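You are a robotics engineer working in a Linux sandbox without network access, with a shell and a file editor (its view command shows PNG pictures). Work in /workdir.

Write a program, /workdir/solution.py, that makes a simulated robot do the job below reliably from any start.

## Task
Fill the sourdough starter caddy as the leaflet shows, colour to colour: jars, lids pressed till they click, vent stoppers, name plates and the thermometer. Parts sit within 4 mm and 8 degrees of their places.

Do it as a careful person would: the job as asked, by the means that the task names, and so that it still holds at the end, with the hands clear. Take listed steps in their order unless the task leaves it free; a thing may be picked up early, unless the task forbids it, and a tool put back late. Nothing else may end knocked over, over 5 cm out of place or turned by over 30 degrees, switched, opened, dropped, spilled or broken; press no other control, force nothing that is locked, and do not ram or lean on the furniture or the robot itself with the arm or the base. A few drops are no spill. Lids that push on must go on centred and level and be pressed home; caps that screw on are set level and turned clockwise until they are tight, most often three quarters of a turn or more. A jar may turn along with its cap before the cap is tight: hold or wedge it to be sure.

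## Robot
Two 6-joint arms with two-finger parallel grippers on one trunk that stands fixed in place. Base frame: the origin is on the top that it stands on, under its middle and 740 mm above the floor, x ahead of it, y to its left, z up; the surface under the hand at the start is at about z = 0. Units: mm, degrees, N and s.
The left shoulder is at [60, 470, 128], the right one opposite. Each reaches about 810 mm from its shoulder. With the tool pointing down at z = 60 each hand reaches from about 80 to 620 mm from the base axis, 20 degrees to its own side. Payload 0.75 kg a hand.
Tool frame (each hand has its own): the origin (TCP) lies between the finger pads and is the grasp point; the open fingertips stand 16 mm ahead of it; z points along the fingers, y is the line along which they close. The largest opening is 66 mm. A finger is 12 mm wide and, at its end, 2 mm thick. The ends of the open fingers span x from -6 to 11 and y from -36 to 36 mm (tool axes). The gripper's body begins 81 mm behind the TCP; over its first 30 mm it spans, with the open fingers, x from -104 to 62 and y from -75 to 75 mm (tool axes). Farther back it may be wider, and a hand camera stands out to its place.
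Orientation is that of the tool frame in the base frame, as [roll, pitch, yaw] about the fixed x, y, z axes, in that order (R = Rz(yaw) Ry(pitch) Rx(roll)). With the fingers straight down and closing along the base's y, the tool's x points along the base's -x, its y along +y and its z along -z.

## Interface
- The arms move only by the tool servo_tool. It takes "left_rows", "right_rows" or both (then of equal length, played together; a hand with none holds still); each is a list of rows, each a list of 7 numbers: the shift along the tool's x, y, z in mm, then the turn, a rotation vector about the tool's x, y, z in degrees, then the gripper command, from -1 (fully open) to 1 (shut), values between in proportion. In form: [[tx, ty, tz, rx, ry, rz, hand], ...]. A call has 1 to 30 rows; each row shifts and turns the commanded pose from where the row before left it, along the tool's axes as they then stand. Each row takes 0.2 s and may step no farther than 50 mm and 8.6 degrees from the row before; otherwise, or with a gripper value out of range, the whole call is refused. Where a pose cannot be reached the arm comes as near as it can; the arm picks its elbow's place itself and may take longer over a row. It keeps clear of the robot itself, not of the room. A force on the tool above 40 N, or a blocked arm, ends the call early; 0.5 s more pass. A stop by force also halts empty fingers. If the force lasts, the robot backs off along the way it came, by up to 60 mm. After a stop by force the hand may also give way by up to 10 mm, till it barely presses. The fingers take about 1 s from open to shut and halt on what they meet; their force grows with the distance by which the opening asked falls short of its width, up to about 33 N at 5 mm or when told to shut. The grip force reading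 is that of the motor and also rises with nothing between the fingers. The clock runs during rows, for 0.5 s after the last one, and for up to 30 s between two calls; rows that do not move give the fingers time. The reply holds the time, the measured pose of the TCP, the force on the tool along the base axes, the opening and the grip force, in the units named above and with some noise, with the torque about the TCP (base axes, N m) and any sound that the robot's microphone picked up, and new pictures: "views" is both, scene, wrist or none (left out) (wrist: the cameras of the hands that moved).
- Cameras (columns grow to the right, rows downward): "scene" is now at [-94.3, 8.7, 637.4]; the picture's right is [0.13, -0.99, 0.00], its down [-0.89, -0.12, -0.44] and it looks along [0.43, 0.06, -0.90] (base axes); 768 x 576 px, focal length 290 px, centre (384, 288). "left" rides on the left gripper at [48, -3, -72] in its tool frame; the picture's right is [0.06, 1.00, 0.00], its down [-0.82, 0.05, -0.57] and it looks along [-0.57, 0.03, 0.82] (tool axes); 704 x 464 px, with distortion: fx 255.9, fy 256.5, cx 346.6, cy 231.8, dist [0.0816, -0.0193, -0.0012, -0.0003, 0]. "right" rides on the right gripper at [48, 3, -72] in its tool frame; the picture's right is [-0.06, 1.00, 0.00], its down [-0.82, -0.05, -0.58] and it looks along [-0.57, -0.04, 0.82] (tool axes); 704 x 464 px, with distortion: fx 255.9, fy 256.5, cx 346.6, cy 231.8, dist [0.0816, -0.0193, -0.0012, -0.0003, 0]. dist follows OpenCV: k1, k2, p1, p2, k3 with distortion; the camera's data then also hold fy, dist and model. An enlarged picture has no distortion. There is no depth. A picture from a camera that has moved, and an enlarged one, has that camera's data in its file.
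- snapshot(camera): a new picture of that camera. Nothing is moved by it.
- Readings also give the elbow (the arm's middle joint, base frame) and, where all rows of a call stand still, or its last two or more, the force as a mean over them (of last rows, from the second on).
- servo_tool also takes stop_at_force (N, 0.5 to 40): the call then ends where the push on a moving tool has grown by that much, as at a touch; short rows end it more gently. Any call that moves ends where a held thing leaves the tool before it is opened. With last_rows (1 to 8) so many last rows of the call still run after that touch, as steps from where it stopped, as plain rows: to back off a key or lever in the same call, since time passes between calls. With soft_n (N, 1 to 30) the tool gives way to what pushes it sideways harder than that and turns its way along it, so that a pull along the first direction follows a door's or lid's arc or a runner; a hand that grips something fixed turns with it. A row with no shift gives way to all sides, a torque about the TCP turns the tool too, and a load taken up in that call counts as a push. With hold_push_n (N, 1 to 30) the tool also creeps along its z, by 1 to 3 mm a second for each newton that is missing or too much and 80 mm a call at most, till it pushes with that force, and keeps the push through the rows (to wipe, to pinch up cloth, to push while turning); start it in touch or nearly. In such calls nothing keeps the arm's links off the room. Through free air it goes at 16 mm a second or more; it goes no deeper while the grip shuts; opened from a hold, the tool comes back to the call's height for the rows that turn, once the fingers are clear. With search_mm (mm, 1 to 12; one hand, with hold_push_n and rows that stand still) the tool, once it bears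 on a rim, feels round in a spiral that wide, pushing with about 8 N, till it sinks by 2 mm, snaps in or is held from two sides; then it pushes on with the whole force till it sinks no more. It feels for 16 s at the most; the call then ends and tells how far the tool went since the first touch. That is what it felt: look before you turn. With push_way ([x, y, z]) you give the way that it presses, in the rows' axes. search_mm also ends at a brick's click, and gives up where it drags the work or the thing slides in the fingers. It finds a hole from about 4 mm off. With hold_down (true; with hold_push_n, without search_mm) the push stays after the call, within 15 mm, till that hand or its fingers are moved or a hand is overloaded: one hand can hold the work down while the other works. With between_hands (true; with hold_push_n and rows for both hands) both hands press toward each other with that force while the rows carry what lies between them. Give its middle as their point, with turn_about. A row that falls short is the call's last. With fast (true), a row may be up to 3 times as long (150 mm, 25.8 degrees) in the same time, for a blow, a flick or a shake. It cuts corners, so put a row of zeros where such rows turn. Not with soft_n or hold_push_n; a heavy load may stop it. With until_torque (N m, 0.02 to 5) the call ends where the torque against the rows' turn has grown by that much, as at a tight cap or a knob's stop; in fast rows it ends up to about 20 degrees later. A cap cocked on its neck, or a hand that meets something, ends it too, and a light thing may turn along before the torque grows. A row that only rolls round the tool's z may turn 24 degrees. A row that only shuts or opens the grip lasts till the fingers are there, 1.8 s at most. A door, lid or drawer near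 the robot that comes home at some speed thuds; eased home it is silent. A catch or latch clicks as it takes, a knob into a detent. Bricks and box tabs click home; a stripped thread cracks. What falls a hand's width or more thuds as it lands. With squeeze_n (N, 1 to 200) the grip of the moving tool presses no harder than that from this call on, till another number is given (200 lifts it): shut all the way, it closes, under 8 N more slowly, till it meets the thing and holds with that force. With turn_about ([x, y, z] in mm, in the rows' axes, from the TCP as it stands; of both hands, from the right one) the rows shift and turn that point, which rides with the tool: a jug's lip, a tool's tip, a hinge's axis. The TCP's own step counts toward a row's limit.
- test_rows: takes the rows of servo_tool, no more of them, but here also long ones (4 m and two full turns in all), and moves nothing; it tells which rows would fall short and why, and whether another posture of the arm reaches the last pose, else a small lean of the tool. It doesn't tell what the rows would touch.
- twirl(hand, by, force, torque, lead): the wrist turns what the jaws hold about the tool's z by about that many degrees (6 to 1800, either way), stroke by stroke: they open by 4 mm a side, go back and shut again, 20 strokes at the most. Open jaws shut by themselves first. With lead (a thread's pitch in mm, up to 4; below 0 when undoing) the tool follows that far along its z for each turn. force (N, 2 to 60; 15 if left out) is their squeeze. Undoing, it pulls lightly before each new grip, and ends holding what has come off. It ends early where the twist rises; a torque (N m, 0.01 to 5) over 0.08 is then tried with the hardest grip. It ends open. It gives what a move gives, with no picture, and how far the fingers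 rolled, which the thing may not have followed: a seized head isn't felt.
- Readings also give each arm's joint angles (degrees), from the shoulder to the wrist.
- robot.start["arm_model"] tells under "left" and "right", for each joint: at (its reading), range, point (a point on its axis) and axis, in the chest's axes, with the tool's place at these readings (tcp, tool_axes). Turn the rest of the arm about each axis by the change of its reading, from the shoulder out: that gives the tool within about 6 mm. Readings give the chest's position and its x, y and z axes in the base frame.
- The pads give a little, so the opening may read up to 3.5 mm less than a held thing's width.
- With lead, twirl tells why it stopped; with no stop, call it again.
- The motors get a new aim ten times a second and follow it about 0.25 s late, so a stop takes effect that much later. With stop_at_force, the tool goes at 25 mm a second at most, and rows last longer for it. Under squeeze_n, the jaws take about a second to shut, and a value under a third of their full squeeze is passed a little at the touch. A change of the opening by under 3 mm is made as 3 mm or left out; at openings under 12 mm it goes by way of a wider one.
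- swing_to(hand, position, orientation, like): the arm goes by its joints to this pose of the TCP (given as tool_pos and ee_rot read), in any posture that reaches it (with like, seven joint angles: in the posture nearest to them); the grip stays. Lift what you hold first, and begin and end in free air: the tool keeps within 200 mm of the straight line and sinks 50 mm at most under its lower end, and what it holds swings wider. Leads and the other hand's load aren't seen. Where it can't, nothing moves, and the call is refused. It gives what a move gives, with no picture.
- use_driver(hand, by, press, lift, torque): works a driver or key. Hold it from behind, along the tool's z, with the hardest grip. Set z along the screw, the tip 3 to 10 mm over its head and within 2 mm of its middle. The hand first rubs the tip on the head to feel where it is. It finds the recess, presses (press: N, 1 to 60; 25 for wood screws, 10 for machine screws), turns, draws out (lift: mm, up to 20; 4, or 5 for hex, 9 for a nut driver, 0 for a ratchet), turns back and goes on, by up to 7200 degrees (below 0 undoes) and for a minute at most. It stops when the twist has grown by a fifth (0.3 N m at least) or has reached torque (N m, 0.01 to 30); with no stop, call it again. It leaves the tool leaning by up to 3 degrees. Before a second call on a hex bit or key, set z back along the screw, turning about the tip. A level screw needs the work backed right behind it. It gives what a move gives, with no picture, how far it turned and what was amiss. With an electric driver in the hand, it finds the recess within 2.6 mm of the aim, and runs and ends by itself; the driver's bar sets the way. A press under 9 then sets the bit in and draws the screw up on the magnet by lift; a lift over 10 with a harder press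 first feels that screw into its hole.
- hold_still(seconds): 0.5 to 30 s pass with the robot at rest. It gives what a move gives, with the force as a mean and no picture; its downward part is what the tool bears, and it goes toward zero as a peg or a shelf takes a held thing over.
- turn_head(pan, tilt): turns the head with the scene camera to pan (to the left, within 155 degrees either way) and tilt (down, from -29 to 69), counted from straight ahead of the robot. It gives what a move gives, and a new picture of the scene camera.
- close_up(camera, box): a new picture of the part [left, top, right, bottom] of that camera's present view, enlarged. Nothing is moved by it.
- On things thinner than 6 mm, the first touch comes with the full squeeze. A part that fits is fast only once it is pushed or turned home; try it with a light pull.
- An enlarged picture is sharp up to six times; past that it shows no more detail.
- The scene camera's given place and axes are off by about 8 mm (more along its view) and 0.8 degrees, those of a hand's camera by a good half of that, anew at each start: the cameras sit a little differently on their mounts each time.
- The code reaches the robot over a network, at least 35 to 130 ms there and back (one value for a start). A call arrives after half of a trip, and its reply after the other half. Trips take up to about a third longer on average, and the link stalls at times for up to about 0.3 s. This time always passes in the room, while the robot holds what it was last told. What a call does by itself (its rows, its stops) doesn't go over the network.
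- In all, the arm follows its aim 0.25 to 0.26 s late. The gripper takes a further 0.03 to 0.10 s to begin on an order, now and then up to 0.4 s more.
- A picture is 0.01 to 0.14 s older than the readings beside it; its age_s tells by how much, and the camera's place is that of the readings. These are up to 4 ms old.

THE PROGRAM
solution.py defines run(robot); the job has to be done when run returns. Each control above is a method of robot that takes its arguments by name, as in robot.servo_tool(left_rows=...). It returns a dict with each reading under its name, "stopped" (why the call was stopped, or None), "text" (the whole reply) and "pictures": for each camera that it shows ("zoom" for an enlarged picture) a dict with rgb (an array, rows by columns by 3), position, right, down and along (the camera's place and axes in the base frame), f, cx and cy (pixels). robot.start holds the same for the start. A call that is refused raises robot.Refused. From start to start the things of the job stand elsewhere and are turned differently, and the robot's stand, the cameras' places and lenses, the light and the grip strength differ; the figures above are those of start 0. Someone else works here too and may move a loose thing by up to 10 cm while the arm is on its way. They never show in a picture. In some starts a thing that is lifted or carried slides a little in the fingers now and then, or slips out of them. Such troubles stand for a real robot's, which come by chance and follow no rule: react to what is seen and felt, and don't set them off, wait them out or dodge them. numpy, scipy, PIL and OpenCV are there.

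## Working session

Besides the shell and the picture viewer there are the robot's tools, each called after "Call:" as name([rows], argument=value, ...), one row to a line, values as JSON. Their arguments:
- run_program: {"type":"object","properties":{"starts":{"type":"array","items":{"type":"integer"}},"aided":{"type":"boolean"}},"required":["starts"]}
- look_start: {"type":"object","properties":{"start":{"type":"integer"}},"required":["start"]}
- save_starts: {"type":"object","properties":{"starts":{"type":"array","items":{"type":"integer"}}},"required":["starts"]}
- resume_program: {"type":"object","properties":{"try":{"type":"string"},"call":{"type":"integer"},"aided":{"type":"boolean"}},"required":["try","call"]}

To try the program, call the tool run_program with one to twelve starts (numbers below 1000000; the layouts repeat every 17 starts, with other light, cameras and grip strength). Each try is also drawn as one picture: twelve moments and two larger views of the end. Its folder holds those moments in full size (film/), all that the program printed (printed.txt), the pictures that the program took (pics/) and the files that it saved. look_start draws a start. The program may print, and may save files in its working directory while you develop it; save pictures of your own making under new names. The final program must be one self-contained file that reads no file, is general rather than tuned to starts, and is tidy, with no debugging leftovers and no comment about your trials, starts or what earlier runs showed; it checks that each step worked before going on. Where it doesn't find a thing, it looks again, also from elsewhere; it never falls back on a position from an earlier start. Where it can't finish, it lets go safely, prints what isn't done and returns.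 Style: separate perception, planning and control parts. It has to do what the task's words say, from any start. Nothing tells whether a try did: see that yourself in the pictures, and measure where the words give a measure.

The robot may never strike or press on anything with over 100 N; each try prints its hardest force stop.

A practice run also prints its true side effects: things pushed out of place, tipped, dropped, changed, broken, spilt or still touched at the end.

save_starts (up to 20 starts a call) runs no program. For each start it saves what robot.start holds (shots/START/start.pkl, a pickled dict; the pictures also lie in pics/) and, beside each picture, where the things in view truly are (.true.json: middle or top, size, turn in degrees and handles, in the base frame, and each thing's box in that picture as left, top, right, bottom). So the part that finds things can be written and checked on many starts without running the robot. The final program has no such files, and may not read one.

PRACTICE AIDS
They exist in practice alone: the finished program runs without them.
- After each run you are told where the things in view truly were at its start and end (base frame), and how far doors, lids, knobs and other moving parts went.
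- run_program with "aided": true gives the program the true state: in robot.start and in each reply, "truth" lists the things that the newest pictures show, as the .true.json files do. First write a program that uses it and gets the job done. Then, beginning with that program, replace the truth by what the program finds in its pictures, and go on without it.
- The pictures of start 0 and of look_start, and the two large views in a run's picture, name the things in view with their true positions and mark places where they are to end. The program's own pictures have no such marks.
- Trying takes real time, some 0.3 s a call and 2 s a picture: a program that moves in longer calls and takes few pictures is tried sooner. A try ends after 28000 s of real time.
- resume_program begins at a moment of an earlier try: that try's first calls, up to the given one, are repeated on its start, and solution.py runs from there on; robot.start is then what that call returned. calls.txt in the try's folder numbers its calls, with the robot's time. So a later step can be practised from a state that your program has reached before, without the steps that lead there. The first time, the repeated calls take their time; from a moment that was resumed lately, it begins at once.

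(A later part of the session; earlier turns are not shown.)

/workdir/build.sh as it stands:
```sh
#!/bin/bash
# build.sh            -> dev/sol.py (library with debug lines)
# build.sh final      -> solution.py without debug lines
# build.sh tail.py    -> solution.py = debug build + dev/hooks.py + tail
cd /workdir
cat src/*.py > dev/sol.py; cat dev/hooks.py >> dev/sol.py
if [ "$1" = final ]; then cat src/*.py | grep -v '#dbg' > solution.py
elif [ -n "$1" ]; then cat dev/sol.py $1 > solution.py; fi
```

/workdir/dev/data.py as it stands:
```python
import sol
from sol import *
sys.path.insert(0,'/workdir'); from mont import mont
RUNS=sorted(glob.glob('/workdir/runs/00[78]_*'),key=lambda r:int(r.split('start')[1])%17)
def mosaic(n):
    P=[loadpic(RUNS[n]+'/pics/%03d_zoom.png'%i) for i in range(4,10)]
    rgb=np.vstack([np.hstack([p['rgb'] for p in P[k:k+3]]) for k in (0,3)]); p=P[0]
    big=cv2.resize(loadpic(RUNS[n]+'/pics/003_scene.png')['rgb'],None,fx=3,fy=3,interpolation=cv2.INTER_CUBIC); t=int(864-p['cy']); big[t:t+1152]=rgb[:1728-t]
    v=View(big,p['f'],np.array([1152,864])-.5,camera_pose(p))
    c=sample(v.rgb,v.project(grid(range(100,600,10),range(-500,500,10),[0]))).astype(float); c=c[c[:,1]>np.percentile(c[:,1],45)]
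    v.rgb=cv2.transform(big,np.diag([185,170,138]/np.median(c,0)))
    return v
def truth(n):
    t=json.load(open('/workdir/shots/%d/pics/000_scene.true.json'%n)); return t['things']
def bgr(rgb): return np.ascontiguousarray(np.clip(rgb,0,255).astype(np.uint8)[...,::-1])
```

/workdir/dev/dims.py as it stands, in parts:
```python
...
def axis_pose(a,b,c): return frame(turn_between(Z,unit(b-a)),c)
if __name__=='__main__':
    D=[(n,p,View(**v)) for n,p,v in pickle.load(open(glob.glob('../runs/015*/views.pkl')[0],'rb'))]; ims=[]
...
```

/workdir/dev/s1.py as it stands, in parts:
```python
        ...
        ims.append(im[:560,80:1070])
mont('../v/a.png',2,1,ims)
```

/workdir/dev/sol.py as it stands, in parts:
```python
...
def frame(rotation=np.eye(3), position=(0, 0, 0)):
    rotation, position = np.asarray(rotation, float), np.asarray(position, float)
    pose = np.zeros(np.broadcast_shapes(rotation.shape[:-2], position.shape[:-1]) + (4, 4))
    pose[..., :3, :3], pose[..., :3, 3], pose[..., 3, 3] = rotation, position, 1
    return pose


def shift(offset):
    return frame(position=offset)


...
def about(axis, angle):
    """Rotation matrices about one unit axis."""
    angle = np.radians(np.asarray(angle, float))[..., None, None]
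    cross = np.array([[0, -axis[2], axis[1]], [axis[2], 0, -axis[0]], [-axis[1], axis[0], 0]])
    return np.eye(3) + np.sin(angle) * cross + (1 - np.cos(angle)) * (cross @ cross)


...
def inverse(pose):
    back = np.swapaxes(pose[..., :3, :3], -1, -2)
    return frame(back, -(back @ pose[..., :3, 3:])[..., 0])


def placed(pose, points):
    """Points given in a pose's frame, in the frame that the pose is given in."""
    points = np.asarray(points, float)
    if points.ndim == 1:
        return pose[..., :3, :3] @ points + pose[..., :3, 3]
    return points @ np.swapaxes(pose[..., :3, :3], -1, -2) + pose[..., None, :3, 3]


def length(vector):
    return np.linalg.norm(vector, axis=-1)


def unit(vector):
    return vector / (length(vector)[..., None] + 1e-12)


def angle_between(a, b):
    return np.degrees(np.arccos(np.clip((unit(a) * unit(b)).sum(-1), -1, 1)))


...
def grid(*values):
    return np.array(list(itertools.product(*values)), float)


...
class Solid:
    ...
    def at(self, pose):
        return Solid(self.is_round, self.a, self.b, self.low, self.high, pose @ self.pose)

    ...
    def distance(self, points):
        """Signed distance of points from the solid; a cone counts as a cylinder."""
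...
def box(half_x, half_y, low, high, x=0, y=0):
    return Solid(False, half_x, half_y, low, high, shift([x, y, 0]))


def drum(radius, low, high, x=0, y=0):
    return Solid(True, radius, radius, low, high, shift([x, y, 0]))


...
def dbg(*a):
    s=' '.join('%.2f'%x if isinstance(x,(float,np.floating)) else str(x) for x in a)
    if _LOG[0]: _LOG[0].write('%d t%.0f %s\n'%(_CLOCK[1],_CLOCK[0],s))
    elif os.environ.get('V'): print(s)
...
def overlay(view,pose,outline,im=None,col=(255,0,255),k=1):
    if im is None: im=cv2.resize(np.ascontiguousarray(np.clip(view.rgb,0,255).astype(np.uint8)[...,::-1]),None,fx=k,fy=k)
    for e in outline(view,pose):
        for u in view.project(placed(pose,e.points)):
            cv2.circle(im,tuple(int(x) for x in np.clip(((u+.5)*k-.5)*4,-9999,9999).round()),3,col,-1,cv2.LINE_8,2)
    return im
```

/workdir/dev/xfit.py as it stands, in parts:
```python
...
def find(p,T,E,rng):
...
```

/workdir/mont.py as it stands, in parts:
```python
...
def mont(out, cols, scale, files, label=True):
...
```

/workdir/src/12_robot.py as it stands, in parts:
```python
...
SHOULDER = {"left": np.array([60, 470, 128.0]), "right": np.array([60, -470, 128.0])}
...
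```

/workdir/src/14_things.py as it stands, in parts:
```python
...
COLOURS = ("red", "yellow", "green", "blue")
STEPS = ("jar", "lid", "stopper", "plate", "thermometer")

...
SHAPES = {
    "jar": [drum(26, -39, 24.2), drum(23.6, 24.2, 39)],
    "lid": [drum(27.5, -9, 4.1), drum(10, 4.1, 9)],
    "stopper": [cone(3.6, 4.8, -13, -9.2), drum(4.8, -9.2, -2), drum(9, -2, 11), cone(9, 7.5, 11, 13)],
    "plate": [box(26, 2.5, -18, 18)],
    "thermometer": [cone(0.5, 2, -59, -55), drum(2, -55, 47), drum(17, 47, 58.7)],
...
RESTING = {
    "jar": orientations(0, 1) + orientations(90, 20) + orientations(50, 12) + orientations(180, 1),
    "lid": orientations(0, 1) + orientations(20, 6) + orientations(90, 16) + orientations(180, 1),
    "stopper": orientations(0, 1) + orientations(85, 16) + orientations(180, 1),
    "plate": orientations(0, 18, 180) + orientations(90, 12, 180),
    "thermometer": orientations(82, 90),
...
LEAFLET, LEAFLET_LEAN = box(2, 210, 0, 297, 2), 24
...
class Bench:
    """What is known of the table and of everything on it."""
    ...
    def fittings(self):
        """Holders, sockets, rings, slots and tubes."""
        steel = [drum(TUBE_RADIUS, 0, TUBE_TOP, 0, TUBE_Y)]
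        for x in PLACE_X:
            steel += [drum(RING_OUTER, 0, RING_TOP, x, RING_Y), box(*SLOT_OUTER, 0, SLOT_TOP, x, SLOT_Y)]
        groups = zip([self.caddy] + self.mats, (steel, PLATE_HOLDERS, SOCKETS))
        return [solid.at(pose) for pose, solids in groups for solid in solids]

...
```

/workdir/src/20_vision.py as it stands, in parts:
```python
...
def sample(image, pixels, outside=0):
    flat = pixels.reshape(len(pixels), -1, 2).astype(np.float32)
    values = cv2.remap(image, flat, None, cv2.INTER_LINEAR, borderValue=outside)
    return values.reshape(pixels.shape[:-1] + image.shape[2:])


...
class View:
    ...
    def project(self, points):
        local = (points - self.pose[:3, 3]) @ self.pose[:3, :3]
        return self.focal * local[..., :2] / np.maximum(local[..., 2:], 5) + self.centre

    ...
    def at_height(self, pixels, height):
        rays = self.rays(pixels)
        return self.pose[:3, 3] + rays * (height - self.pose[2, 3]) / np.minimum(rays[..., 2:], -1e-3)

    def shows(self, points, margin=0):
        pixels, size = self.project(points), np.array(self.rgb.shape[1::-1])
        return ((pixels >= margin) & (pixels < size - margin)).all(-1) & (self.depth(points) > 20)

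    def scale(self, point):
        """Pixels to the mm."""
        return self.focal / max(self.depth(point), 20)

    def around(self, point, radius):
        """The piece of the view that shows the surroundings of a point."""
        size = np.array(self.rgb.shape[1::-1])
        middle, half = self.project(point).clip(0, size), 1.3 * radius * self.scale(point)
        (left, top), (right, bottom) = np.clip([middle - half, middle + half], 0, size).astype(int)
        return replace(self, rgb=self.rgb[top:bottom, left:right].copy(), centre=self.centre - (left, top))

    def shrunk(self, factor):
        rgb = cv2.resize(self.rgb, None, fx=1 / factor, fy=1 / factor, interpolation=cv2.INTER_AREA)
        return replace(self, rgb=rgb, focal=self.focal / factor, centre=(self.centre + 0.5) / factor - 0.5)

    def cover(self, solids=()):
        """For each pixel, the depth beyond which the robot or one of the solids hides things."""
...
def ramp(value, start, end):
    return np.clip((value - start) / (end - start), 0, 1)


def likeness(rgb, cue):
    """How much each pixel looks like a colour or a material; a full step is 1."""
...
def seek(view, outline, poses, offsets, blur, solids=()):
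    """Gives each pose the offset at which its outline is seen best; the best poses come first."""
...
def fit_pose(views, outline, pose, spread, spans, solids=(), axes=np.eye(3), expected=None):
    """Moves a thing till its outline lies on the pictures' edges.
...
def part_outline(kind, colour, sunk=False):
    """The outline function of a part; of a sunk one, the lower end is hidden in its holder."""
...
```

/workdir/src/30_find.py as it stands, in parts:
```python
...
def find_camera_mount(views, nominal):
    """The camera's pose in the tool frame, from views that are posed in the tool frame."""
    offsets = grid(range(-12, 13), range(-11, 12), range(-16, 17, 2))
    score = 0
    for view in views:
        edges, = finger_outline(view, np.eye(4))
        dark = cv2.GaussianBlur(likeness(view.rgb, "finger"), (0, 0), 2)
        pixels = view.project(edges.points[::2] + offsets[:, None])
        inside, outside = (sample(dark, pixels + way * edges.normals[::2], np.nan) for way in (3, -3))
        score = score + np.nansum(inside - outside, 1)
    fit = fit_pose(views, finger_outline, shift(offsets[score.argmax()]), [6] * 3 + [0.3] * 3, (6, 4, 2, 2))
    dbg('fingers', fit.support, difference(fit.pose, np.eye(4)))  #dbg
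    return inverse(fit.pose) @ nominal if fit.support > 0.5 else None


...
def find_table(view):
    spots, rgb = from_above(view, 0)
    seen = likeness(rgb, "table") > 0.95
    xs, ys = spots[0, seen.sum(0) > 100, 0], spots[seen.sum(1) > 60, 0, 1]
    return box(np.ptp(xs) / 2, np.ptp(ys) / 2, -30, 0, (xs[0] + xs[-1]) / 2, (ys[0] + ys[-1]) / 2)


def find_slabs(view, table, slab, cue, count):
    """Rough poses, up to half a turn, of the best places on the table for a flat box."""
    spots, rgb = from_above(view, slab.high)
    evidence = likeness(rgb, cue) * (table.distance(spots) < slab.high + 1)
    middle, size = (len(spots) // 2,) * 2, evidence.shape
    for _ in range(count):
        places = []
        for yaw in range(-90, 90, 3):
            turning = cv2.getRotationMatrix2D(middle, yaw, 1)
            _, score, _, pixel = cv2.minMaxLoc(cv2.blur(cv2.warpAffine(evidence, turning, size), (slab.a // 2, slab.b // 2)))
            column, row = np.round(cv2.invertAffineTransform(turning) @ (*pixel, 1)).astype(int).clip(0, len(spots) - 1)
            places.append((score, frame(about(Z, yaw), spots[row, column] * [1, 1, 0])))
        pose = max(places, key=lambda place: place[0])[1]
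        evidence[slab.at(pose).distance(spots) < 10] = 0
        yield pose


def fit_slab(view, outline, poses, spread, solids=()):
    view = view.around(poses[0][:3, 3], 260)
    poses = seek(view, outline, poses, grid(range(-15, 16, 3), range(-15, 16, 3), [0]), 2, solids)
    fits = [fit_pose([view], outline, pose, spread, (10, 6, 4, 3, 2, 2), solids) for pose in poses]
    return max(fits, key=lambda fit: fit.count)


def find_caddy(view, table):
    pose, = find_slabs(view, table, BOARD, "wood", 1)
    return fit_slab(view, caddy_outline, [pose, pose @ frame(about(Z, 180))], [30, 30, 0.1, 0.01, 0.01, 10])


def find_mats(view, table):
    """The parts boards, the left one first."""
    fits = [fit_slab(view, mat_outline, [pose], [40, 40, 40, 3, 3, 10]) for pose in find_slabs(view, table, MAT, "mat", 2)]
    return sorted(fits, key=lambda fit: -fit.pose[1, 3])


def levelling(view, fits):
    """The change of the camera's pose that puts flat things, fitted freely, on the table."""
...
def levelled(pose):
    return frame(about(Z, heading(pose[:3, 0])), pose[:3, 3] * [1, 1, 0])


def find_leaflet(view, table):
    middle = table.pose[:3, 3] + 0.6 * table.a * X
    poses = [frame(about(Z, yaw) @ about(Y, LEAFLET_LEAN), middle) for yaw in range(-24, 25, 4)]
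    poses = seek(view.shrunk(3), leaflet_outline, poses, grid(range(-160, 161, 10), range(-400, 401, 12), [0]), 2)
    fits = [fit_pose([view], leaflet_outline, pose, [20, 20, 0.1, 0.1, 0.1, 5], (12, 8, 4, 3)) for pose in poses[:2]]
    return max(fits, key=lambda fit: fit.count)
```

View /workdir/v/a.png

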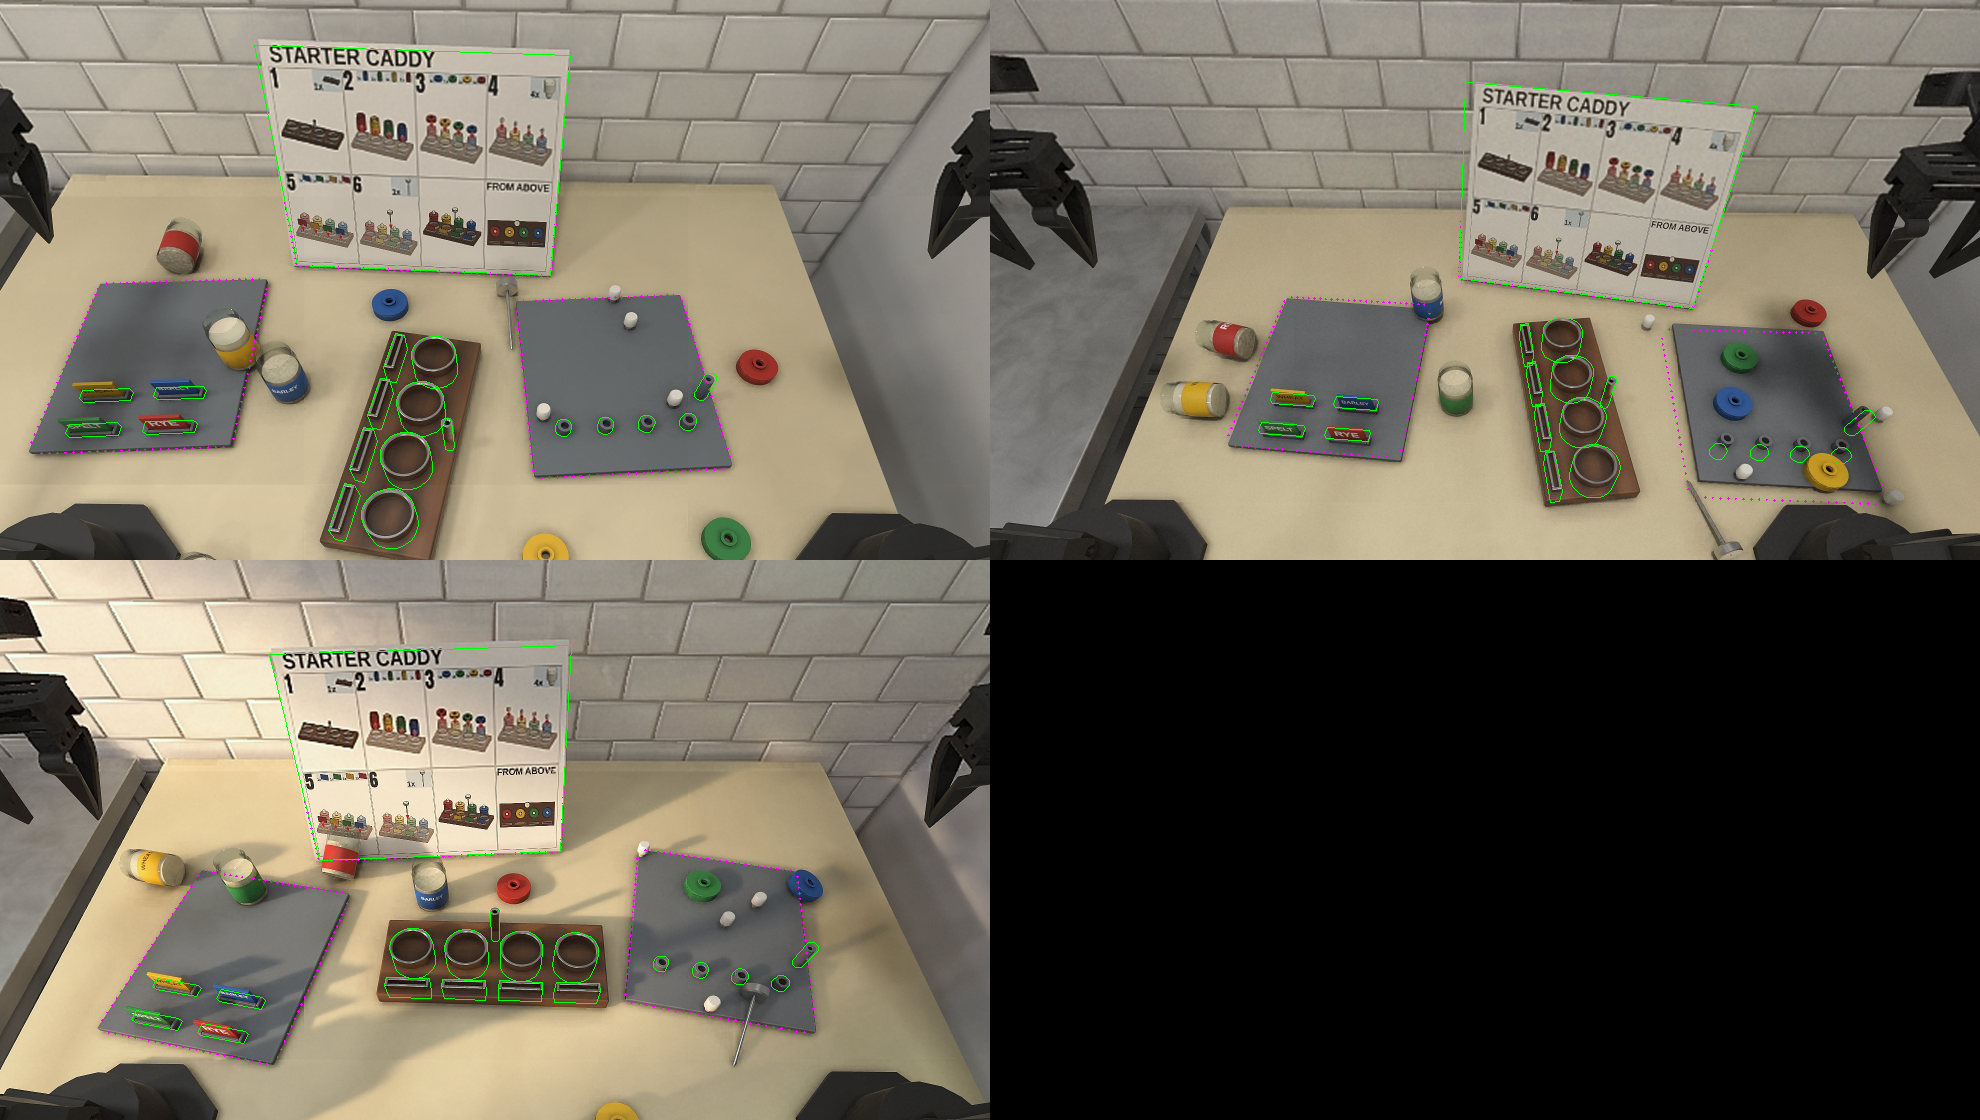

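```bash
cd /workdir && python3 - <<'E'
p='src/30_find.py'; s=open(p).read()
s=s.replace('''    poses = seek(view, outline, poses, grid(range(-15, 16, 3), range(-15, 16, 3), [0]), 2, solids)
''','''    sight = unit(poses[0][:3, 3] - view.pose[:3, 3])
    offsets = grid(range(-20, 21, 4), range(-20, 21, 4), np.linspace(-1, 1, 7) * spread[2]) @ [X, Y, sight]
    poses = seek(view, outline, poses, offsets, 3, solids)
''')
s=s.replace("(10, 6, 4, 3, 2, 2)","(14, 10, 6, 4, 3, 2, 2)").replace("(slab.a // 2, slab.b // 2)","(int(slab.a / 2), int(slab.b / 2))")
s=s.replace('''seen = likeness(rgb, "table") > 0.95''','''seen = cv2.morphologyEx(np.uint8(likeness(rgb, "table") > 0.95), cv2.MORPH_OPEN, np.ones((9, 9)))''')
s+='''
def read_colour_order(view, leaflet):
    """The colours of the lids from left to right in the leaflet's last panel, the view from above."""
    spots = grid([0], np.arange(-LEAFLET.b, -LEAFLET.b / 2 + 2), np.arange(20, 0.35 * LEAFLET.high))
    rgb = sample(view.rgb, view.project(placed(leaflet, spots))).reshape(len(set(spots[:, 1])), -1, 3)
    lids = {}
    for colour in COLOURS:
        _, strength, _, (_, across) = cv2.minMaxLoc(cv2.blur(likeness(rgb, colour), (13, 13)))
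        if strength > 0.15:
            lids[colour] = across
    dbg('leaflet', lids)  #dbg
    if len(lids) == len(COLOURS) and np.ptp(np.diff(sorted(lids.values()))) < 9:
        return sorted(lids, key=lids.get, reverse=True)
    return None


def surface(kind):
    """Points on a part's surface."""
    points = []
    for solid in SHAPES[kind]:
        corners = solid.corners(12)
        foot, top = corners[corners[:, 2] == solid.low], corners[corners[:, 2] == solid.high]
        points.extend(np.linspace(foot, top, int((solid.high - solid.low) / 15) + 2))
    return np.concatenate(points)


def hovering(bench, kind, pose):
    """How far a part's lowest point is over what lies under it."""
    points = placed(pose, surface(kind))
    return (points[:, 2] - bench.floor(points + 0.1 * (pose[:3, 3] - points))).min()


def standing_out(view, bench, part):
    """A map of the pixels that may belong to a part."""
    if part.colour:
        return likeness(view.rgb, part.colour)
    rgb = np.uint8(view.rgb.clip(0, 255))
    ground = cv2.medianBlur(rgb, 2 * int(25 * view.scale(view.at_height(view.centre, 0))) + 1)
    if part.kind == "stopper":
        return (likeness(rgb, "white") - likeness(ground, "white")).clip(0, 1) / 2 + ramp(likeness(rgb, "neutral") - likeness(ground, "neutral"), 0.3, 1.3) * ramp(rgb[..., 2], 70, 110) / 2
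    return ramp(length(np.log((rgb + 8.0) / (ground + 8.0)).astype(np.float32)), 0.12, 0.4)


def likely_spots(view, bench, part, count):
    """Places on the table, the likeliest first, that look like the part and hold no known one."""
    view = view.shrunk(2)
    known = bench.others(part) + [LEAFLET.at(bench.leaflet)] * (part.colour is None) + ROBOT_BASE
    if part.colour is None:
        known += bench.fittings()
    evidence = standing_out(view, bench, part) * (view.cover(known) > 5e3)
    evidence = cv2.GaussianBlur(evidence.astype(np.float32), (0, 0), 7 * view.scale(view.at_height(view.centre, 0)))
    rows, columns = np.nonzero((evidence >= cv2.dilate(evidence, np.ones((11, 11)))) & (evidence > 0.08))
    spots = view.at_height(np.c_[columns, rows][np.argsort(-evidence[rows, columns])], 20)
    on_leaflet = placed(inverse(bench.leaflet), spots)
    spots = spots[(bench.table.distance(spots) < 25) & ((on_leaflet[:, 0] < 15) | (np.abs(on_leaflet[:, 1]) > LEAFLET.b + 0.4 * on_leaflet[:, 0]))]
    chosen = []
    for spot in spots:
        if len(chosen) < count and all(length(spot - other) > 22 for other in chosen):
            chosen.append(spot)
    return chosen


def fit_loose_part(view, bench, part, spot):
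    """The best of a part's resting poses near a spot, and a mark for how well it fits."""
    reach = {"stopper": 10, "thermometer": 20}.get(part.kind, 28)
    landmark = SHAPES[part.kind][-1].high * Z * (part.kind == "thermometer")
    view = view.around(spot, reach + 60 + 1.5 * landmark[2])
    offsets = grid(*[np.arange(-reach, reach + 1, 2.5)] * 2, [0])
    in_holder = part.kind == "plate" and min(solid.distance(spot) for solid in bench.fittings()) < 25
    outline, others = part_outline(part.kind, part.colour, in_holder), bench.others(part)
    poses = []
    for rotation in RESTING[part.kind]:
        rise = rotation[2] @ landmark - (surface(part.kind) @ rotation[2]).min()
        floor = bench.floor(view.at_height(view.project(spot), rise + 10))
        poses.append(frame(rotation, view.at_height(view.project(spot), floor + rise)) @ shift(-landmark))
    poses = seek(view, outline, poses, offsets, 1.6 * view.scale(spot), others)
    marked = []
    for pose in poses[:3] + [pose for pose in poses[3:] if pose[2, 2] > 0.99][:1]:
        spans = np.array([5, 4, 3, 2, 2]) * max(1, view.scale(spot) / 2)
        fit = fit_pose([view], outline, pose, [10, 10, 1, 8, 8, 8], spans, others)
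        marked.append((fit.support * min(1, fit.count / 25) + 0.03 * fit.pose[2, 2], fit.pose))
    mark, pose = max(marked, key=lambda entry: entry[0])
    sight = unit(view.pose[:3, 3] - pose[:3, 3])
    poses = [shift(rise * sight / sight[2]) @ pose for rise in sorted(range(-12, 19), key=abs)]
    return mark, min(poses, key=lambda pose: max(abs(hovering(bench, part.kind, pose)), 0.6))


def find_parts(view, bench):
    """Gives a pose to each part that has none and that the view shows."""
    for colour, kinds in [(colour, STEPS) for colour in COLOURS] + [(None, ["stopper"]), (None, ["thermometer"])]:
        wanted = [part for part in bench.parts if part.pose is None and part.colour == colour and part.kind in kinds]
        spots = likely_spots(view, bench, wanted[0], len(wanted) + 4) if wanted else []
        finds = [(*fit_loose_part(view, bench, part, spot), part.kind)
                 for part in {part.kind: part for part in wanted}.values() for spot in spots]
        dbg(colour, [(k[:3], round(m, 2), p[:2, 3].round().tolist()) for m, p, k in sorted(finds, key=lambda find: -find[0])[:len(wanted) + 2]])  #dbg
        for mark, pose, kind in sorted(finds, key=lambda find: -find[0]):
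            takers = [part for part in wanted if part.kind == kind and part.pose is None]
            points = placed(pose, surface(kind) * 0.7)
            if takers and mark > 0.55 and all((solid.distance(points) < 0).mean() < 0.15 for solid in bench.others()):
                takers[0].pose = pose

'''
open(p,'w').write(s)
p='src/12_robot.py'; s=open(p).read()
s=s.replace('''tool frame


def forward''','''tool frame
ROBOT_BASE = [drum(52, 0, 30), drum(32, 0, 560), box(110, 80, 560, 760, -40)] + [
    solid for x, y, _ in SHOULDER.values() for solid in (drum(112, 0, 25, x, y), drum(75, 0, 170, x, y))]


def forward''')
open(p,'w').write(s)
E
sed -i 's/^LEAFLET, .*/LEAFLET, LEAFLET_LEAN = box(2, 210, 0, 297, 2), 27/; s/^MAT = .*/MAT = box(149.6, 129.6, 0, 10)/' src/14_things.py; ./build.sh; cd dev; cat > s2.py <<'E'
from data import *
def survey(v):
    b=Bench(); ms=find_mats(v,find_table(v)); L=levelling(v,ms); v.pose=L@v.pose; b.table=find_table(v); b.caddy=levelled(find_caddy(v,b.table).pose); b.mats=[levelled(L@m.pose) for m in ms]; b.leaflet=find_leaflet(v,b.table).pose
    b.colour_order=read_colour_order(v,b.leaflet); find_parts(v,b); return b
def tile(v,p,pose=None,r=55):
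    w=v.around((p.pose if pose is None else pose)[:3,3],r); k=200/max(w.rgb.shape[:2])
    im=overlay(w,p.pose,part_outline(p.kind,p.colour),k=k) if p.pose is not None else cv2.resize(bgr(w.rgb),None,fx=k,fy=k)
    return im
if __name__=='__main__':
  ims=[]; B={}
  for n in map(int,sys.argv[1:]) if sys.argv[1:] else range(17):
    v=mosaic(n); t0=time.time(); b=B[n]=survey(v)
    T=truth(n); tc=T[0]; W=frame(about(Z,tc['yaw']),np.r_[tc['centre'][:2],0])@inverse(b.caddy); o=[]; E=[]
    for t in T[1:]:
        nm=t['name']; kind=[k for k in ('lid','stopper','plate','thermometer','jar') if k in nm][0]; col=dict(rye='red',wheat='yellow',spelt='green',barley='blue').get(nm.split()[0],nm.split()[0]); col=col if col in COLOURS else None
        c=[p for p in b.parts if p.kind==kind and p.colour==col]; p=min(c,key=lambda p:1e4 if p.pose is None else length(placed(W,p.pose[:3,3])-t['centre']))
        if p.pose is None: e=np.full(3,99); dt=0
        else: e=placed(W,p.pose[:3,3])-t['centre']; dt=angle_between(p.pose[:3,2],Z)-t['tilt']
        E.append(length(e))
        if length(e)>9 or abs(dt)>7:
            o.append('%s %s %.0f%+.0f;'%(p,e.round(),t['tilt'],dt)); im=tile(v,p,inverse(W)@shift(t['centre'])); cv2.putText(im,str(n),(3,14),0,.5,(0,0,0),2); ims.append(im)
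    print(n,'%.1fs'%(time.time()-t0),b.colour_order==list(COLOURS),'med %.1f'%np.median(E),[str(p) for p in b.parts if p.pose is None],*o)
  if ims: mont('../v/a.png',9,1,ims)
  if len(B)==17: pickle.dump(B,open('benches.pkl','wb'))
E
python3 s2.py
```

```text
0 0.9s True med 171.5 ['red jar', 'yellow jar', 'green jar', 'blue jar', 'red lid', 'yellow lid', 'green lid', 'blue lid', 'red plate', 'yellow plate', 'green plate', 'blue plate', 'stopper', 'stopper', 'stopper', 'stopper', 'thermometer'] red jar [99 99 99] 90+0; stopper [99 99 99] 0+0; red plate [99 99 99] 0+0; yellow jar [99 99 99] 0+0; stopper [99 99 99] 0+0; yellow plate [99 99 99] 0+0; green jar [99 99 99] 0+0; stopper [99 99 99] 0+0; green plate [99 99 99] 0+0; blue jar [99 99 99] 0+0; stopper [99 99 99] 0+0; blue plate [99 99 99] 0+0; thermometer [99 99 99] 82+0; red lid [99 99 99] 0+0; yellow lid [99 99 99] 0+0;
1 0.7s True med 171.5 ['red jar', 'yellow jar', 'green jar', 'blue jar', 'red lid', 'yellow lid', 'green lid', 'blue lid', 'red plate', 'yellow plate', 'green plate', 'blue plate', 'stopper', 'stopper', 'stopper', 'stopper', 'thermometer'] red jar [99 99 99] 0+0; stopper [99 99 99] 0+0; red plate [99 99 99] 0+0; yellow jar [99 99 99] 0+0; stopper [99 99 99] 0+0; yellow plate [99 99 99] 0+0; green jar [99 99 99] 0+0; stopper [99 99 99] 0+0; green plate [99 99 99] 0+0; blue jar [99 99 99] 13+0; stopper [99 99 99] 0+0; blue plate [99 99 99] 0+0; thermometer [99 99 99] 82+0; red lid [99 99 99] 0+0; yellow lid [99 99 99] 14+0;
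2 0.7s True med 171.5 ['red jar', 'yellow jar', 'green jar', 'blue jar', 'red lid', 'yellow lid', 'green lid', 'blue lid', 'red plate', 'yellow plate', 'green plate', 'blue plate', 'stopper', 'stopper', 'stopper', 'stopper', 'thermometer'] red jar [99 99 99] 0+0; stopper [99 99 99] 0+0; red plate [99 99 99] 0+0; yellow jar [99 99 99] 0+0; stopper [99 99 99] 0+0; yellow plate [99 99 99] 0+0; green jar [99 99 99] 0+0; stopper [99 99 99] 0+0; green plate [99 99 99] 0+0; blue jar [99 99 99] 0+0; stopper [99 99 99] 0+0; blue plate [99 99 99] 0+0; thermometer [99 99 99] 82+0; red lid [99 99 99] 22+0; yellow lid [99 99 99] 0+0;
3 0.7s True med 171.5 ['red jar', 'yellow jar', 'green jar', 'blue jar', 'red lid', 'yellow lid', 'green lid', 'blue lid', 'red plate', 'yellow plate', 'green plate', 'blue plate', 'stopper', 'stopper', 'stopper', 'stopper', 'thermometer'] red jar [99 99 99] 0+0; stopper [99 99 99] 0+0; red plate [99 99 99] 0+0; yellow jar [99 99 99] 14+0; stopper [99 99 99] 90+0; yellow plate [99 99 99] 0+0; green jar [99 99 99] 90+0; stopper [99 99 99] 0+0; green plate [99 99 99] 0+0; blue jar [99 99 99] 0+0; stopper [99 99 99] 0+0; blue plate [99 99 99] 0+0; thermometer [99 99 99] 88+0; red lid [99 99 99] 13+0; yellow lid [99 99 99] 18+0;
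4 0.7s True med 171.5 ['red jar', 'yellow jar', 'green jar', 'blue jar', 'red lid', 'yellow lid', 'green lid', 'blue lid', 'red plate', 'yellow plate', 'green plate', 'blue plate', 'stopper', 'stopper', 'stopper', 'stopper', 'thermometer'] red jar [99 99 99] 0+0; stopper [99 99 99] 0+0; red plate [99 99 99] 0+0; yellow jar [99 99 99] 16+0; stopper [99 99 99] 90+0; yellow plate [99 99 99] 0+0; green jar [99 99 99] 0+0; stopper [99 99 99] 0+0; green plate [99 99 99] 0+0; blue jar [99 99 99] 0+0; stopper [99 99 99] 0+0; blue plate [99 99 99] 0+0; thermometer [99 99 99] 82+0; red lid [99 99 99] 0+0; yellow lid [99 99 99] 0+0;
5 0.7s True med 171.5 ['red jar', 'yellow jar', 'green jar', 'blue jar', 'red lid', 'yellow lid', 'green lid', 'blue lid', 'red plate', 'yellow plate', 'green plate', 'blue plate', 'stopper', 'stopper', 'stopper', 'stopper', 'thermometer'] red jar [99 99 99] 0+0; stopper [99 99 99] 0+0; red plate [99 99 99] 0+0; yellow jar [99 99 99] 0+0; stopper [99 99 99] 0+0; yellow plate [99 99 99] 0+0; green jar [99 99 99] 0+0; stopper [99 99 99] 0+0; green plate [99 99 99] 0+0; blue jar [99 99 99] 0+0; stopper [99 99 99] 0+0; blue plate [99 99 99] 0+0; thermometer [99 99 99] 88+0; red lid [99 99 99] 0+0; yellow lid [99 99 99] 0+0;
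6 0.7s True med 171.5 ['red jar', 'yellow jar', 'green jar', 'blue jar', 'red lid', 'yellow lid', 'green lid', 'blue lid', 'red plate', 'yellow plate', 'green plate', 'blue plate', 'stopper', 'stopper', 'stopper', 'stopper', 'thermometer'] red jar [99 99 99] 0+0; stopper [99 99 99] 0+0; red plate [99 99 99] 0+0; yellow jar [99 99 99] 0+0; stopper [99 99 99] 0+0; yellow plate [99 99 99] 0+0; green jar [99 99 99] 0+0; stopper [99 99 99] 0+0; green plate [99 99 99] 0+0; blue jar [99 99 99] 0+0; stopper [99 99 99] 0+0; blue plate [99 99 99] 0+0; thermometer [99 99 99] 82+0; red lid [99 99 99] 0+0; yellow lid [99 99 99] 0+0;
7 0.7s True med 171.5 ['red jar', 'yellow jar', 'green jar', 'blue jar', 'red lid', 'yellow lid', 'green lid', 'blue lid', 'red plate', 'yellow plate', 'green plate', 'blue plate', 'stopper', 'stopper', 'stopper', 'stopper', 'thermometer'] red jar [99 99 99] 13+0; stopper [99 99 99] 0+0; red plate [99 99 99] 0+0; yellow jar [99 99 99] 0+0; stopper [99 99 99] 0+0; yellow plate [99 99 99] 0+0; green jar [99 99 99] 0+0; stopper [99 99 99] 0+0; green plate [99 99 99] 0+0; blue jar [99 99 99] 0+0; stopper [99 99 99] 0+0; blue plate [99 99 99] 0+0; thermometer [99 99 99] 82+0; red lid [99 99 99] 0+0; yellow lid [99 99 99] 0+0;
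8 0.7s True med 171.5 ['red jar', 'yellow jar', 'green jar', 'blue jar', 'red lid', 'yellow lid', 'green lid', 'blue lid', 'red plate', 'yellow plate', 'green plate', 'blue plate', 'stopper', 'stopper', 'stopper', 'stopper', 'thermometer'] red jar [99 99 99] 0+0; stopper [99 99 99] 0+0; red plate [99 99 99] 0+0; yellow jar [99 99 99] 0+0; stopper [99 99 99] 0+0; yellow plate [99 99 99] 0+0; green jar [99 99 99] 0+0; stopper [99 99 99] 0+0; green plate [99 99 99] 0+0; blue jar [99 99 99] 90+0; stopper [99 99 99] 0+0; blue plate [99 99 99] 0+0; thermometer [99 99 99] 88+0; red lid [99 99 99] 16+0; yellow lid [99 99 99] 0+0;
9 0.9s True med 171.5 ['red jar', 'yellow jar', 'green jar', 'blue jar', 'red lid', 'yellow lid', 'green lid', 'blue lid', 'red plate', 'yellow plate', 'green plate', 'blue plate', 'stopper', 'stopper', 'stopper', 'stopper', 'thermometer'] red jar [99 99 99] 14+0; stopper [99 99 99] 0+0; red plate [99 99 99] 0+0; yellow jar [99 99 99] 0+0; stopper [99 99 99] 0+0; yellow plate [99 99 99] 0+0; green jar [99 99 99] 0+0; stopper [99 99 99] 0+0; green plate [99 99 99] 0+0; blue jar [99 99 99] 0+0; stopper [99 99 99] 0+0; blue plate [99 99 99] 0+0; thermometer [99 99 99] 82+0; red lid [99 99 99] 0+0; yellow lid [99 99 99] 0+0;
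10 0.9s True med 171.5 ['red jar', 'yellow jar', 'green jar', 'blue jar', 'red lid', 'yellow lid', 'green lid', 'blue lid', 'red plate', 'yellow plate', 'green plate', 'blue plate', 'stopper', 'stopper', 'stopper', 'stopper', 'thermometer'] red jar [99 99 99] 90+0; stopper [99 99 99] 0+0; red plate [99 99 99] 0+0; yellow jar [99 99 99] 90+0; stopper [99 99 99] 0+0; yellow plate [99 99 99] 0+0; green jar [99 99 99] 0+0; stopper [99 99 99] 0+0; green plate [99 99 99] 0+0; blue jar [99 99 99] 0+0; stopper [99 99 99] 0+0; blue plate [99 99 99] 0+0; thermometer [99 99 99] 82+0; red lid [99 99 99] 0+0; yellow lid [99 99 99] 0+0;
11 0.9s True med 171.5 ['red jar', 'yellow jar', 'green jar', 'blue jar', 'red lid', 'yellow lid', 'green lid', 'blue lid', 'red plate', 'yellow plate', 'green plate', 'blue plate', 'stopper', 'stopper', 'stopper', 'stopper', 'thermometer'] red jar [99 99 99] 0+0; stopper [99 99 99] 0+0; red plate [99 99 99] 0+0; yellow jar [99 99 99] 90+0; stopper [99 99 99] 0+0; yellow plate [99 99 99] 0+0; green jar [99 99 99] 0+0; stopper [99 99 99] 0+0; green plate [99 99 99] 0+0; blue jar [99 99 99] 0+0; stopper [99 99 99] 0+0; blue plate [99 99 99] 0+0; thermometer [99 99 99] 82+0; red lid [99 99 99] 0+0; yellow lid [99 99 99] 0+0;
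12 0.8s True med 171.5 ['red jar', 'yellow jar', 'green jar', 'blue jar', 'red lid', 'yellow lid', 'green lid', 'blue lid', 'red plate', 'yellow plate', 'green plate', 'blue plate', 'stopper', 'stopper', 'stopper', 'stopper', 'thermometer'] red jar [99 99 99] 0+0; stopper [99 99 99] 0+0; red plate [99 99 99] 0+0; yellow jar [99 99 99] 0+0; stopper [99 99 99] 0+0; yellow plate [99 99 99] 0+0; green jar [99 99 99] 0+0; stopper [99 99 99] 0+0; green plate [99 99 99] 0+0; blue jar [99 99 99] 90+0; stopper [99 99 99] 90+0; blue plate [99 99 99] 0+0; thermometer [99 99 99] 82+0; red lid [99 99 99] 0+0; yellow lid [99 99 99] 0+0;
13 0.8s True med 171.5 ['red jar', 'yellow jar', 'green jar', 'blue jar', 'red lid', 'yellow lid', 'green lid', 'blue lid', 'red plate', 'yellow plate', 'green plate', 'blue plate', 'stopper', 'stopper', 'stopper', 'stopper', 'thermometer'] red jar [99 99 99] 16+0; stopper [99 99 99] 0+0; red plate [99 99 99] 0+0; yellow jar [99 99 99] 0+0; stopper [99 99 99] 0+0; yellow plate [99 99 99] 0+0; green jar [99 99 99] 0+0; stopper [99 99 99] 0+0; green plate [99 99 99] 0+0; blue jar [99 99 99] 0+0; stopper [99 99 99] 0+0; blue plate [99 99 99] 0+0; thermometer [99 99 99] 77+0; red lid [99 99 99] 0+0; yellow lid [99 99 99] 0+0;
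14 0.8s True med 171.5 ['red jar', 'yellow jar', 'green jar', 'blue jar', 'red lid', 'yellow lid', 'green lid', 'blue lid', 'red plate', 'yellow plate', 'green plate', 'blue plate', 'stopper', 'stopper', 'stopper', 'stopper', 'thermometer'] red jar [99 99 99] 0+0; stopper [99 99 99] 0+0; red plate [99 99 99] 0+0; yellow jar [99 99 99] 0+0; stopper [99 99 99] 0+0; yellow plate [99 99 99] 0+0; green jar [99 99 99] 0+0; stopper [99 99 99] 0+0; green plate [99 99 99] 0+0; blue jar [99 99 99] 0+0; stopper [99 99 99] 0+0; blue plate [99 99 99] 0+0; thermometer [99 99 99] 82+0; red lid [99 99 99] 0+0; yellow lid [99 99 99] 0+0;
15 0.8s True med 171.5 ['red jar', 'yellow jar', 'green jar', 'blue jar', 'red lid', 'yellow lid', 'green lid', 'blue lid', 'red plate', 'yellow plate', 'green plate', 'blue plate', 'stopper', 'stopper', 'stopper', 'stopper', 'thermometer'] red jar [99 99 99] 0+0; stopper [99 99 99] 0+0; red plate [99 99 99] 0+0; yellow jar [99 99 99] 0+0; stopper [99 99 99] 0+0; yellow plate [99 99 99] 0+0; green jar [99 99 99] 0+0; stopper [99 99 99] 0+0; green plate [99 99 99] 0+0; blue jar [99 99 99] 0+0; stopper [99 99 99] 0+0; blue plate [99 99 99] 0+0; thermometer [99 99 99] 82+0; red lid [99 99 99] 0+0; yellow lid [99 99 99] 0+0;
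16 0.8s True med 171.5 ['red jar', 'yellow jar', 'green jar', 'blue jar', 'red lid', 'yellow lid', 'green lid', 'blue lid', 'red plate', 'yellow plate', 'green plate', 'blue plate', 'stopper', 'stopper', 'stopper', 'stopper', 'thermometer'] red jar [99 99 99] 55+0; stopper [99 99 99] 0+0; red plate [99 99 99] 0+0; yellow jar [99 99 99] 90+0; stopper [99 99 99] 0+0; yellow plate [99 99 99] 0+0; green jar [99 99 99] 0+0; stopper [99 99 99] 0+0; green plate [99 99 99] 0+0; blue jar [99 99 99] 0+0; stopper [99 99 99] 0+0; blue plate [99 99 99] 0+0; thermometer [99 99 99] 77+0; red lid [99 99 99] 0+0; yellow lid [99 99 99] 0+0;
```

View /workdir/v/a.png

```text
read_image /workdir/v/a.png failed: ret.returncode=1, ret.stderr=b'convert: the picture is 1800x5800 pixels; each side may be at most 4096\n'
```

```bash
cd /workdir && sed -i 's/drum(32, 0, 560), box(110, 80, 560, 760, -40)\]/drum(32, 0, 540)]/' src/12_robot.py && ./build.sh; cd dev; sed -i "s/mont('..\/v\/a.png',9,1,ims)/mont('..\/v\/a.png',9,1,ims[:45])/" s2.py; python3 s2.py | cut -c1-260
```

```text
0 9.7s True med 2.1 ['blue lid', 'stopper', 'thermometer'] stopper [  27. -180.    0.] 0+0; thermometer [99 99 99] 82+0;
1 8.5s True med 2.5 ['yellow jar', 'yellow lid', 'stopper', 'stopper'] stopper [ -92. -325.   10.] 0+1; yellow jar [99 99 99] 0+0; blue jar [-20. -26.   5.] 13+157; stopper [ -97. -246.    0.] 0+4; yellow lid [99 99 99] 14+0;
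2 8.2s True med 4.2 ['green lid', 'stopper'] green jar [-17.  -7.  -0.] 0+179; stopper [ 51. -64.  10.] 0+1;
3 7.6s True med 2.7 ['green lid', 'blue lid', 'stopper', 'stopper', 'stopper', 'thermometer'] stopper [-246. -298.   10.] 0+1; yellow jar [-33. -15.   6.] 14+155; stopper [  33. -240.    4.] 90-89; stopper [-267. -185.   10.] 0+1; thermometer [99 99 99] 88+0;
4 8.9s True med 2.4 [] red jar [-20. -12.   1.] 0+178; stopper [  41. -167.  -14.] 0+87; yellow jar [ 341. -474.    1.] 16+36; stopper [  9. -13.  -4.] 0+87; blue jar [  25. -356.    6.] 0+50; thermometer [-117.  824.    6.] 82+5;
5 7.7s True med 7.2 ['yellow lid', 'green lid', 'blue lid'] stopper [  -2. -173.   -4.] 0+83; yellow jar [2. 9. 0.] 0+1; stopper [ 7. -7. -0.] 0+176; stopper [15. -2. -4.] 0+83; thermometer [446. 879. -13.] 88-3; yellow lid [99 99 99] 0+0;
6 8.7s True med 3.9 ['blue jar', 'stopper'] stopper [-71.  64. -13.] 0+96; green jar [-27.  -9.   1.] 0+178; stopper [-57.  29.  -4.] 0+88; blue jar [99 99 99] 0+0; stopper [ 2. -3. -3.] 0+96; thermometer [-260.  349.    5.] 82-0;
7 8.3s True med 5.4 ['red jar', 'green jar', 'blue jar'] red jar [99 99 99] 13+0; green jar [99 99 99] 0+0; stopper [ 7. -1. -4.] 0+91; blue jar [99 99 99] 0+0; stopper [ 9. -8. -4.] 0+83;
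8 8.5s True med 2.8 ['green lid'] stopper [ 294. -162.   -4.] 0+91; yellow jar [-354. -179.    1.] 0+179; stopper [ 4. -3. -4.] 0+90; stopper [ 4. -3. -4.] 0+91; thermometer [-314.  672.   -4.] 88-7;
9 9.7s True med 6.0 ['blue jar', 'stopper'] red jar [-23. -25.   6.] 14+155; stopper [ 153. -184.   10.] 0+1; stopper [  -4. -230.   10.] 0+1; blue jar [99 99 99] 0+0; thermometer [ 165. 1134.    1.] 82-1;
10 8.0s True med 4.0 ['green jar'] stopper [ 6. -8. -4.] 0+88; green jar [99 99 99] 0+0; stopper [145. -50.  -4.] 0+88; thermometer [ 44. -96.   1.] 82-2;
11 8.4s True med 3.9 ['green jar', 'blue lid', 'stopper'] stopper [-238. -159.   -0.] 0+1; yellow jar [2. 9. 1.] 90-1; green jar [99 99 99] 0+0;
12 7.6s True med 2.4 ['yellow lid', 'green lid'] yellow lid [99 99 99] 0+0;
13 8.8s True med 3.1 ['blue jar'] stopper [ 7. -7. -4.] 0+74; red plate [-3. -1.  2.] 0+7; blue jar [99 99 99] 0+0; thermometer [-83.   9.   0.] 77+9;
14 7.4s True med 2.8 ['blue jar', 'red lid', 'green lid'] stopper [ 2. -6. -4.] 0+92; blue jar [99 99 99] 0+0; stopper [ 5. -4. -4.] 0+89; red lid [99 99 99] 0+0;
15 8.5s True med 3.3 ['blue lid', 'stopper'] stopper [  87. -245.   -4.] 0+86; stopper [12. -9. -4.] 0+86;
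16 6.7s True med 2.9 ['blue jar', 'red lid'] blue jar [99 99 99] 0+0; thermometer [-1.  1.  7.] 77+8; red lid [99 99 99] 0+0;
```

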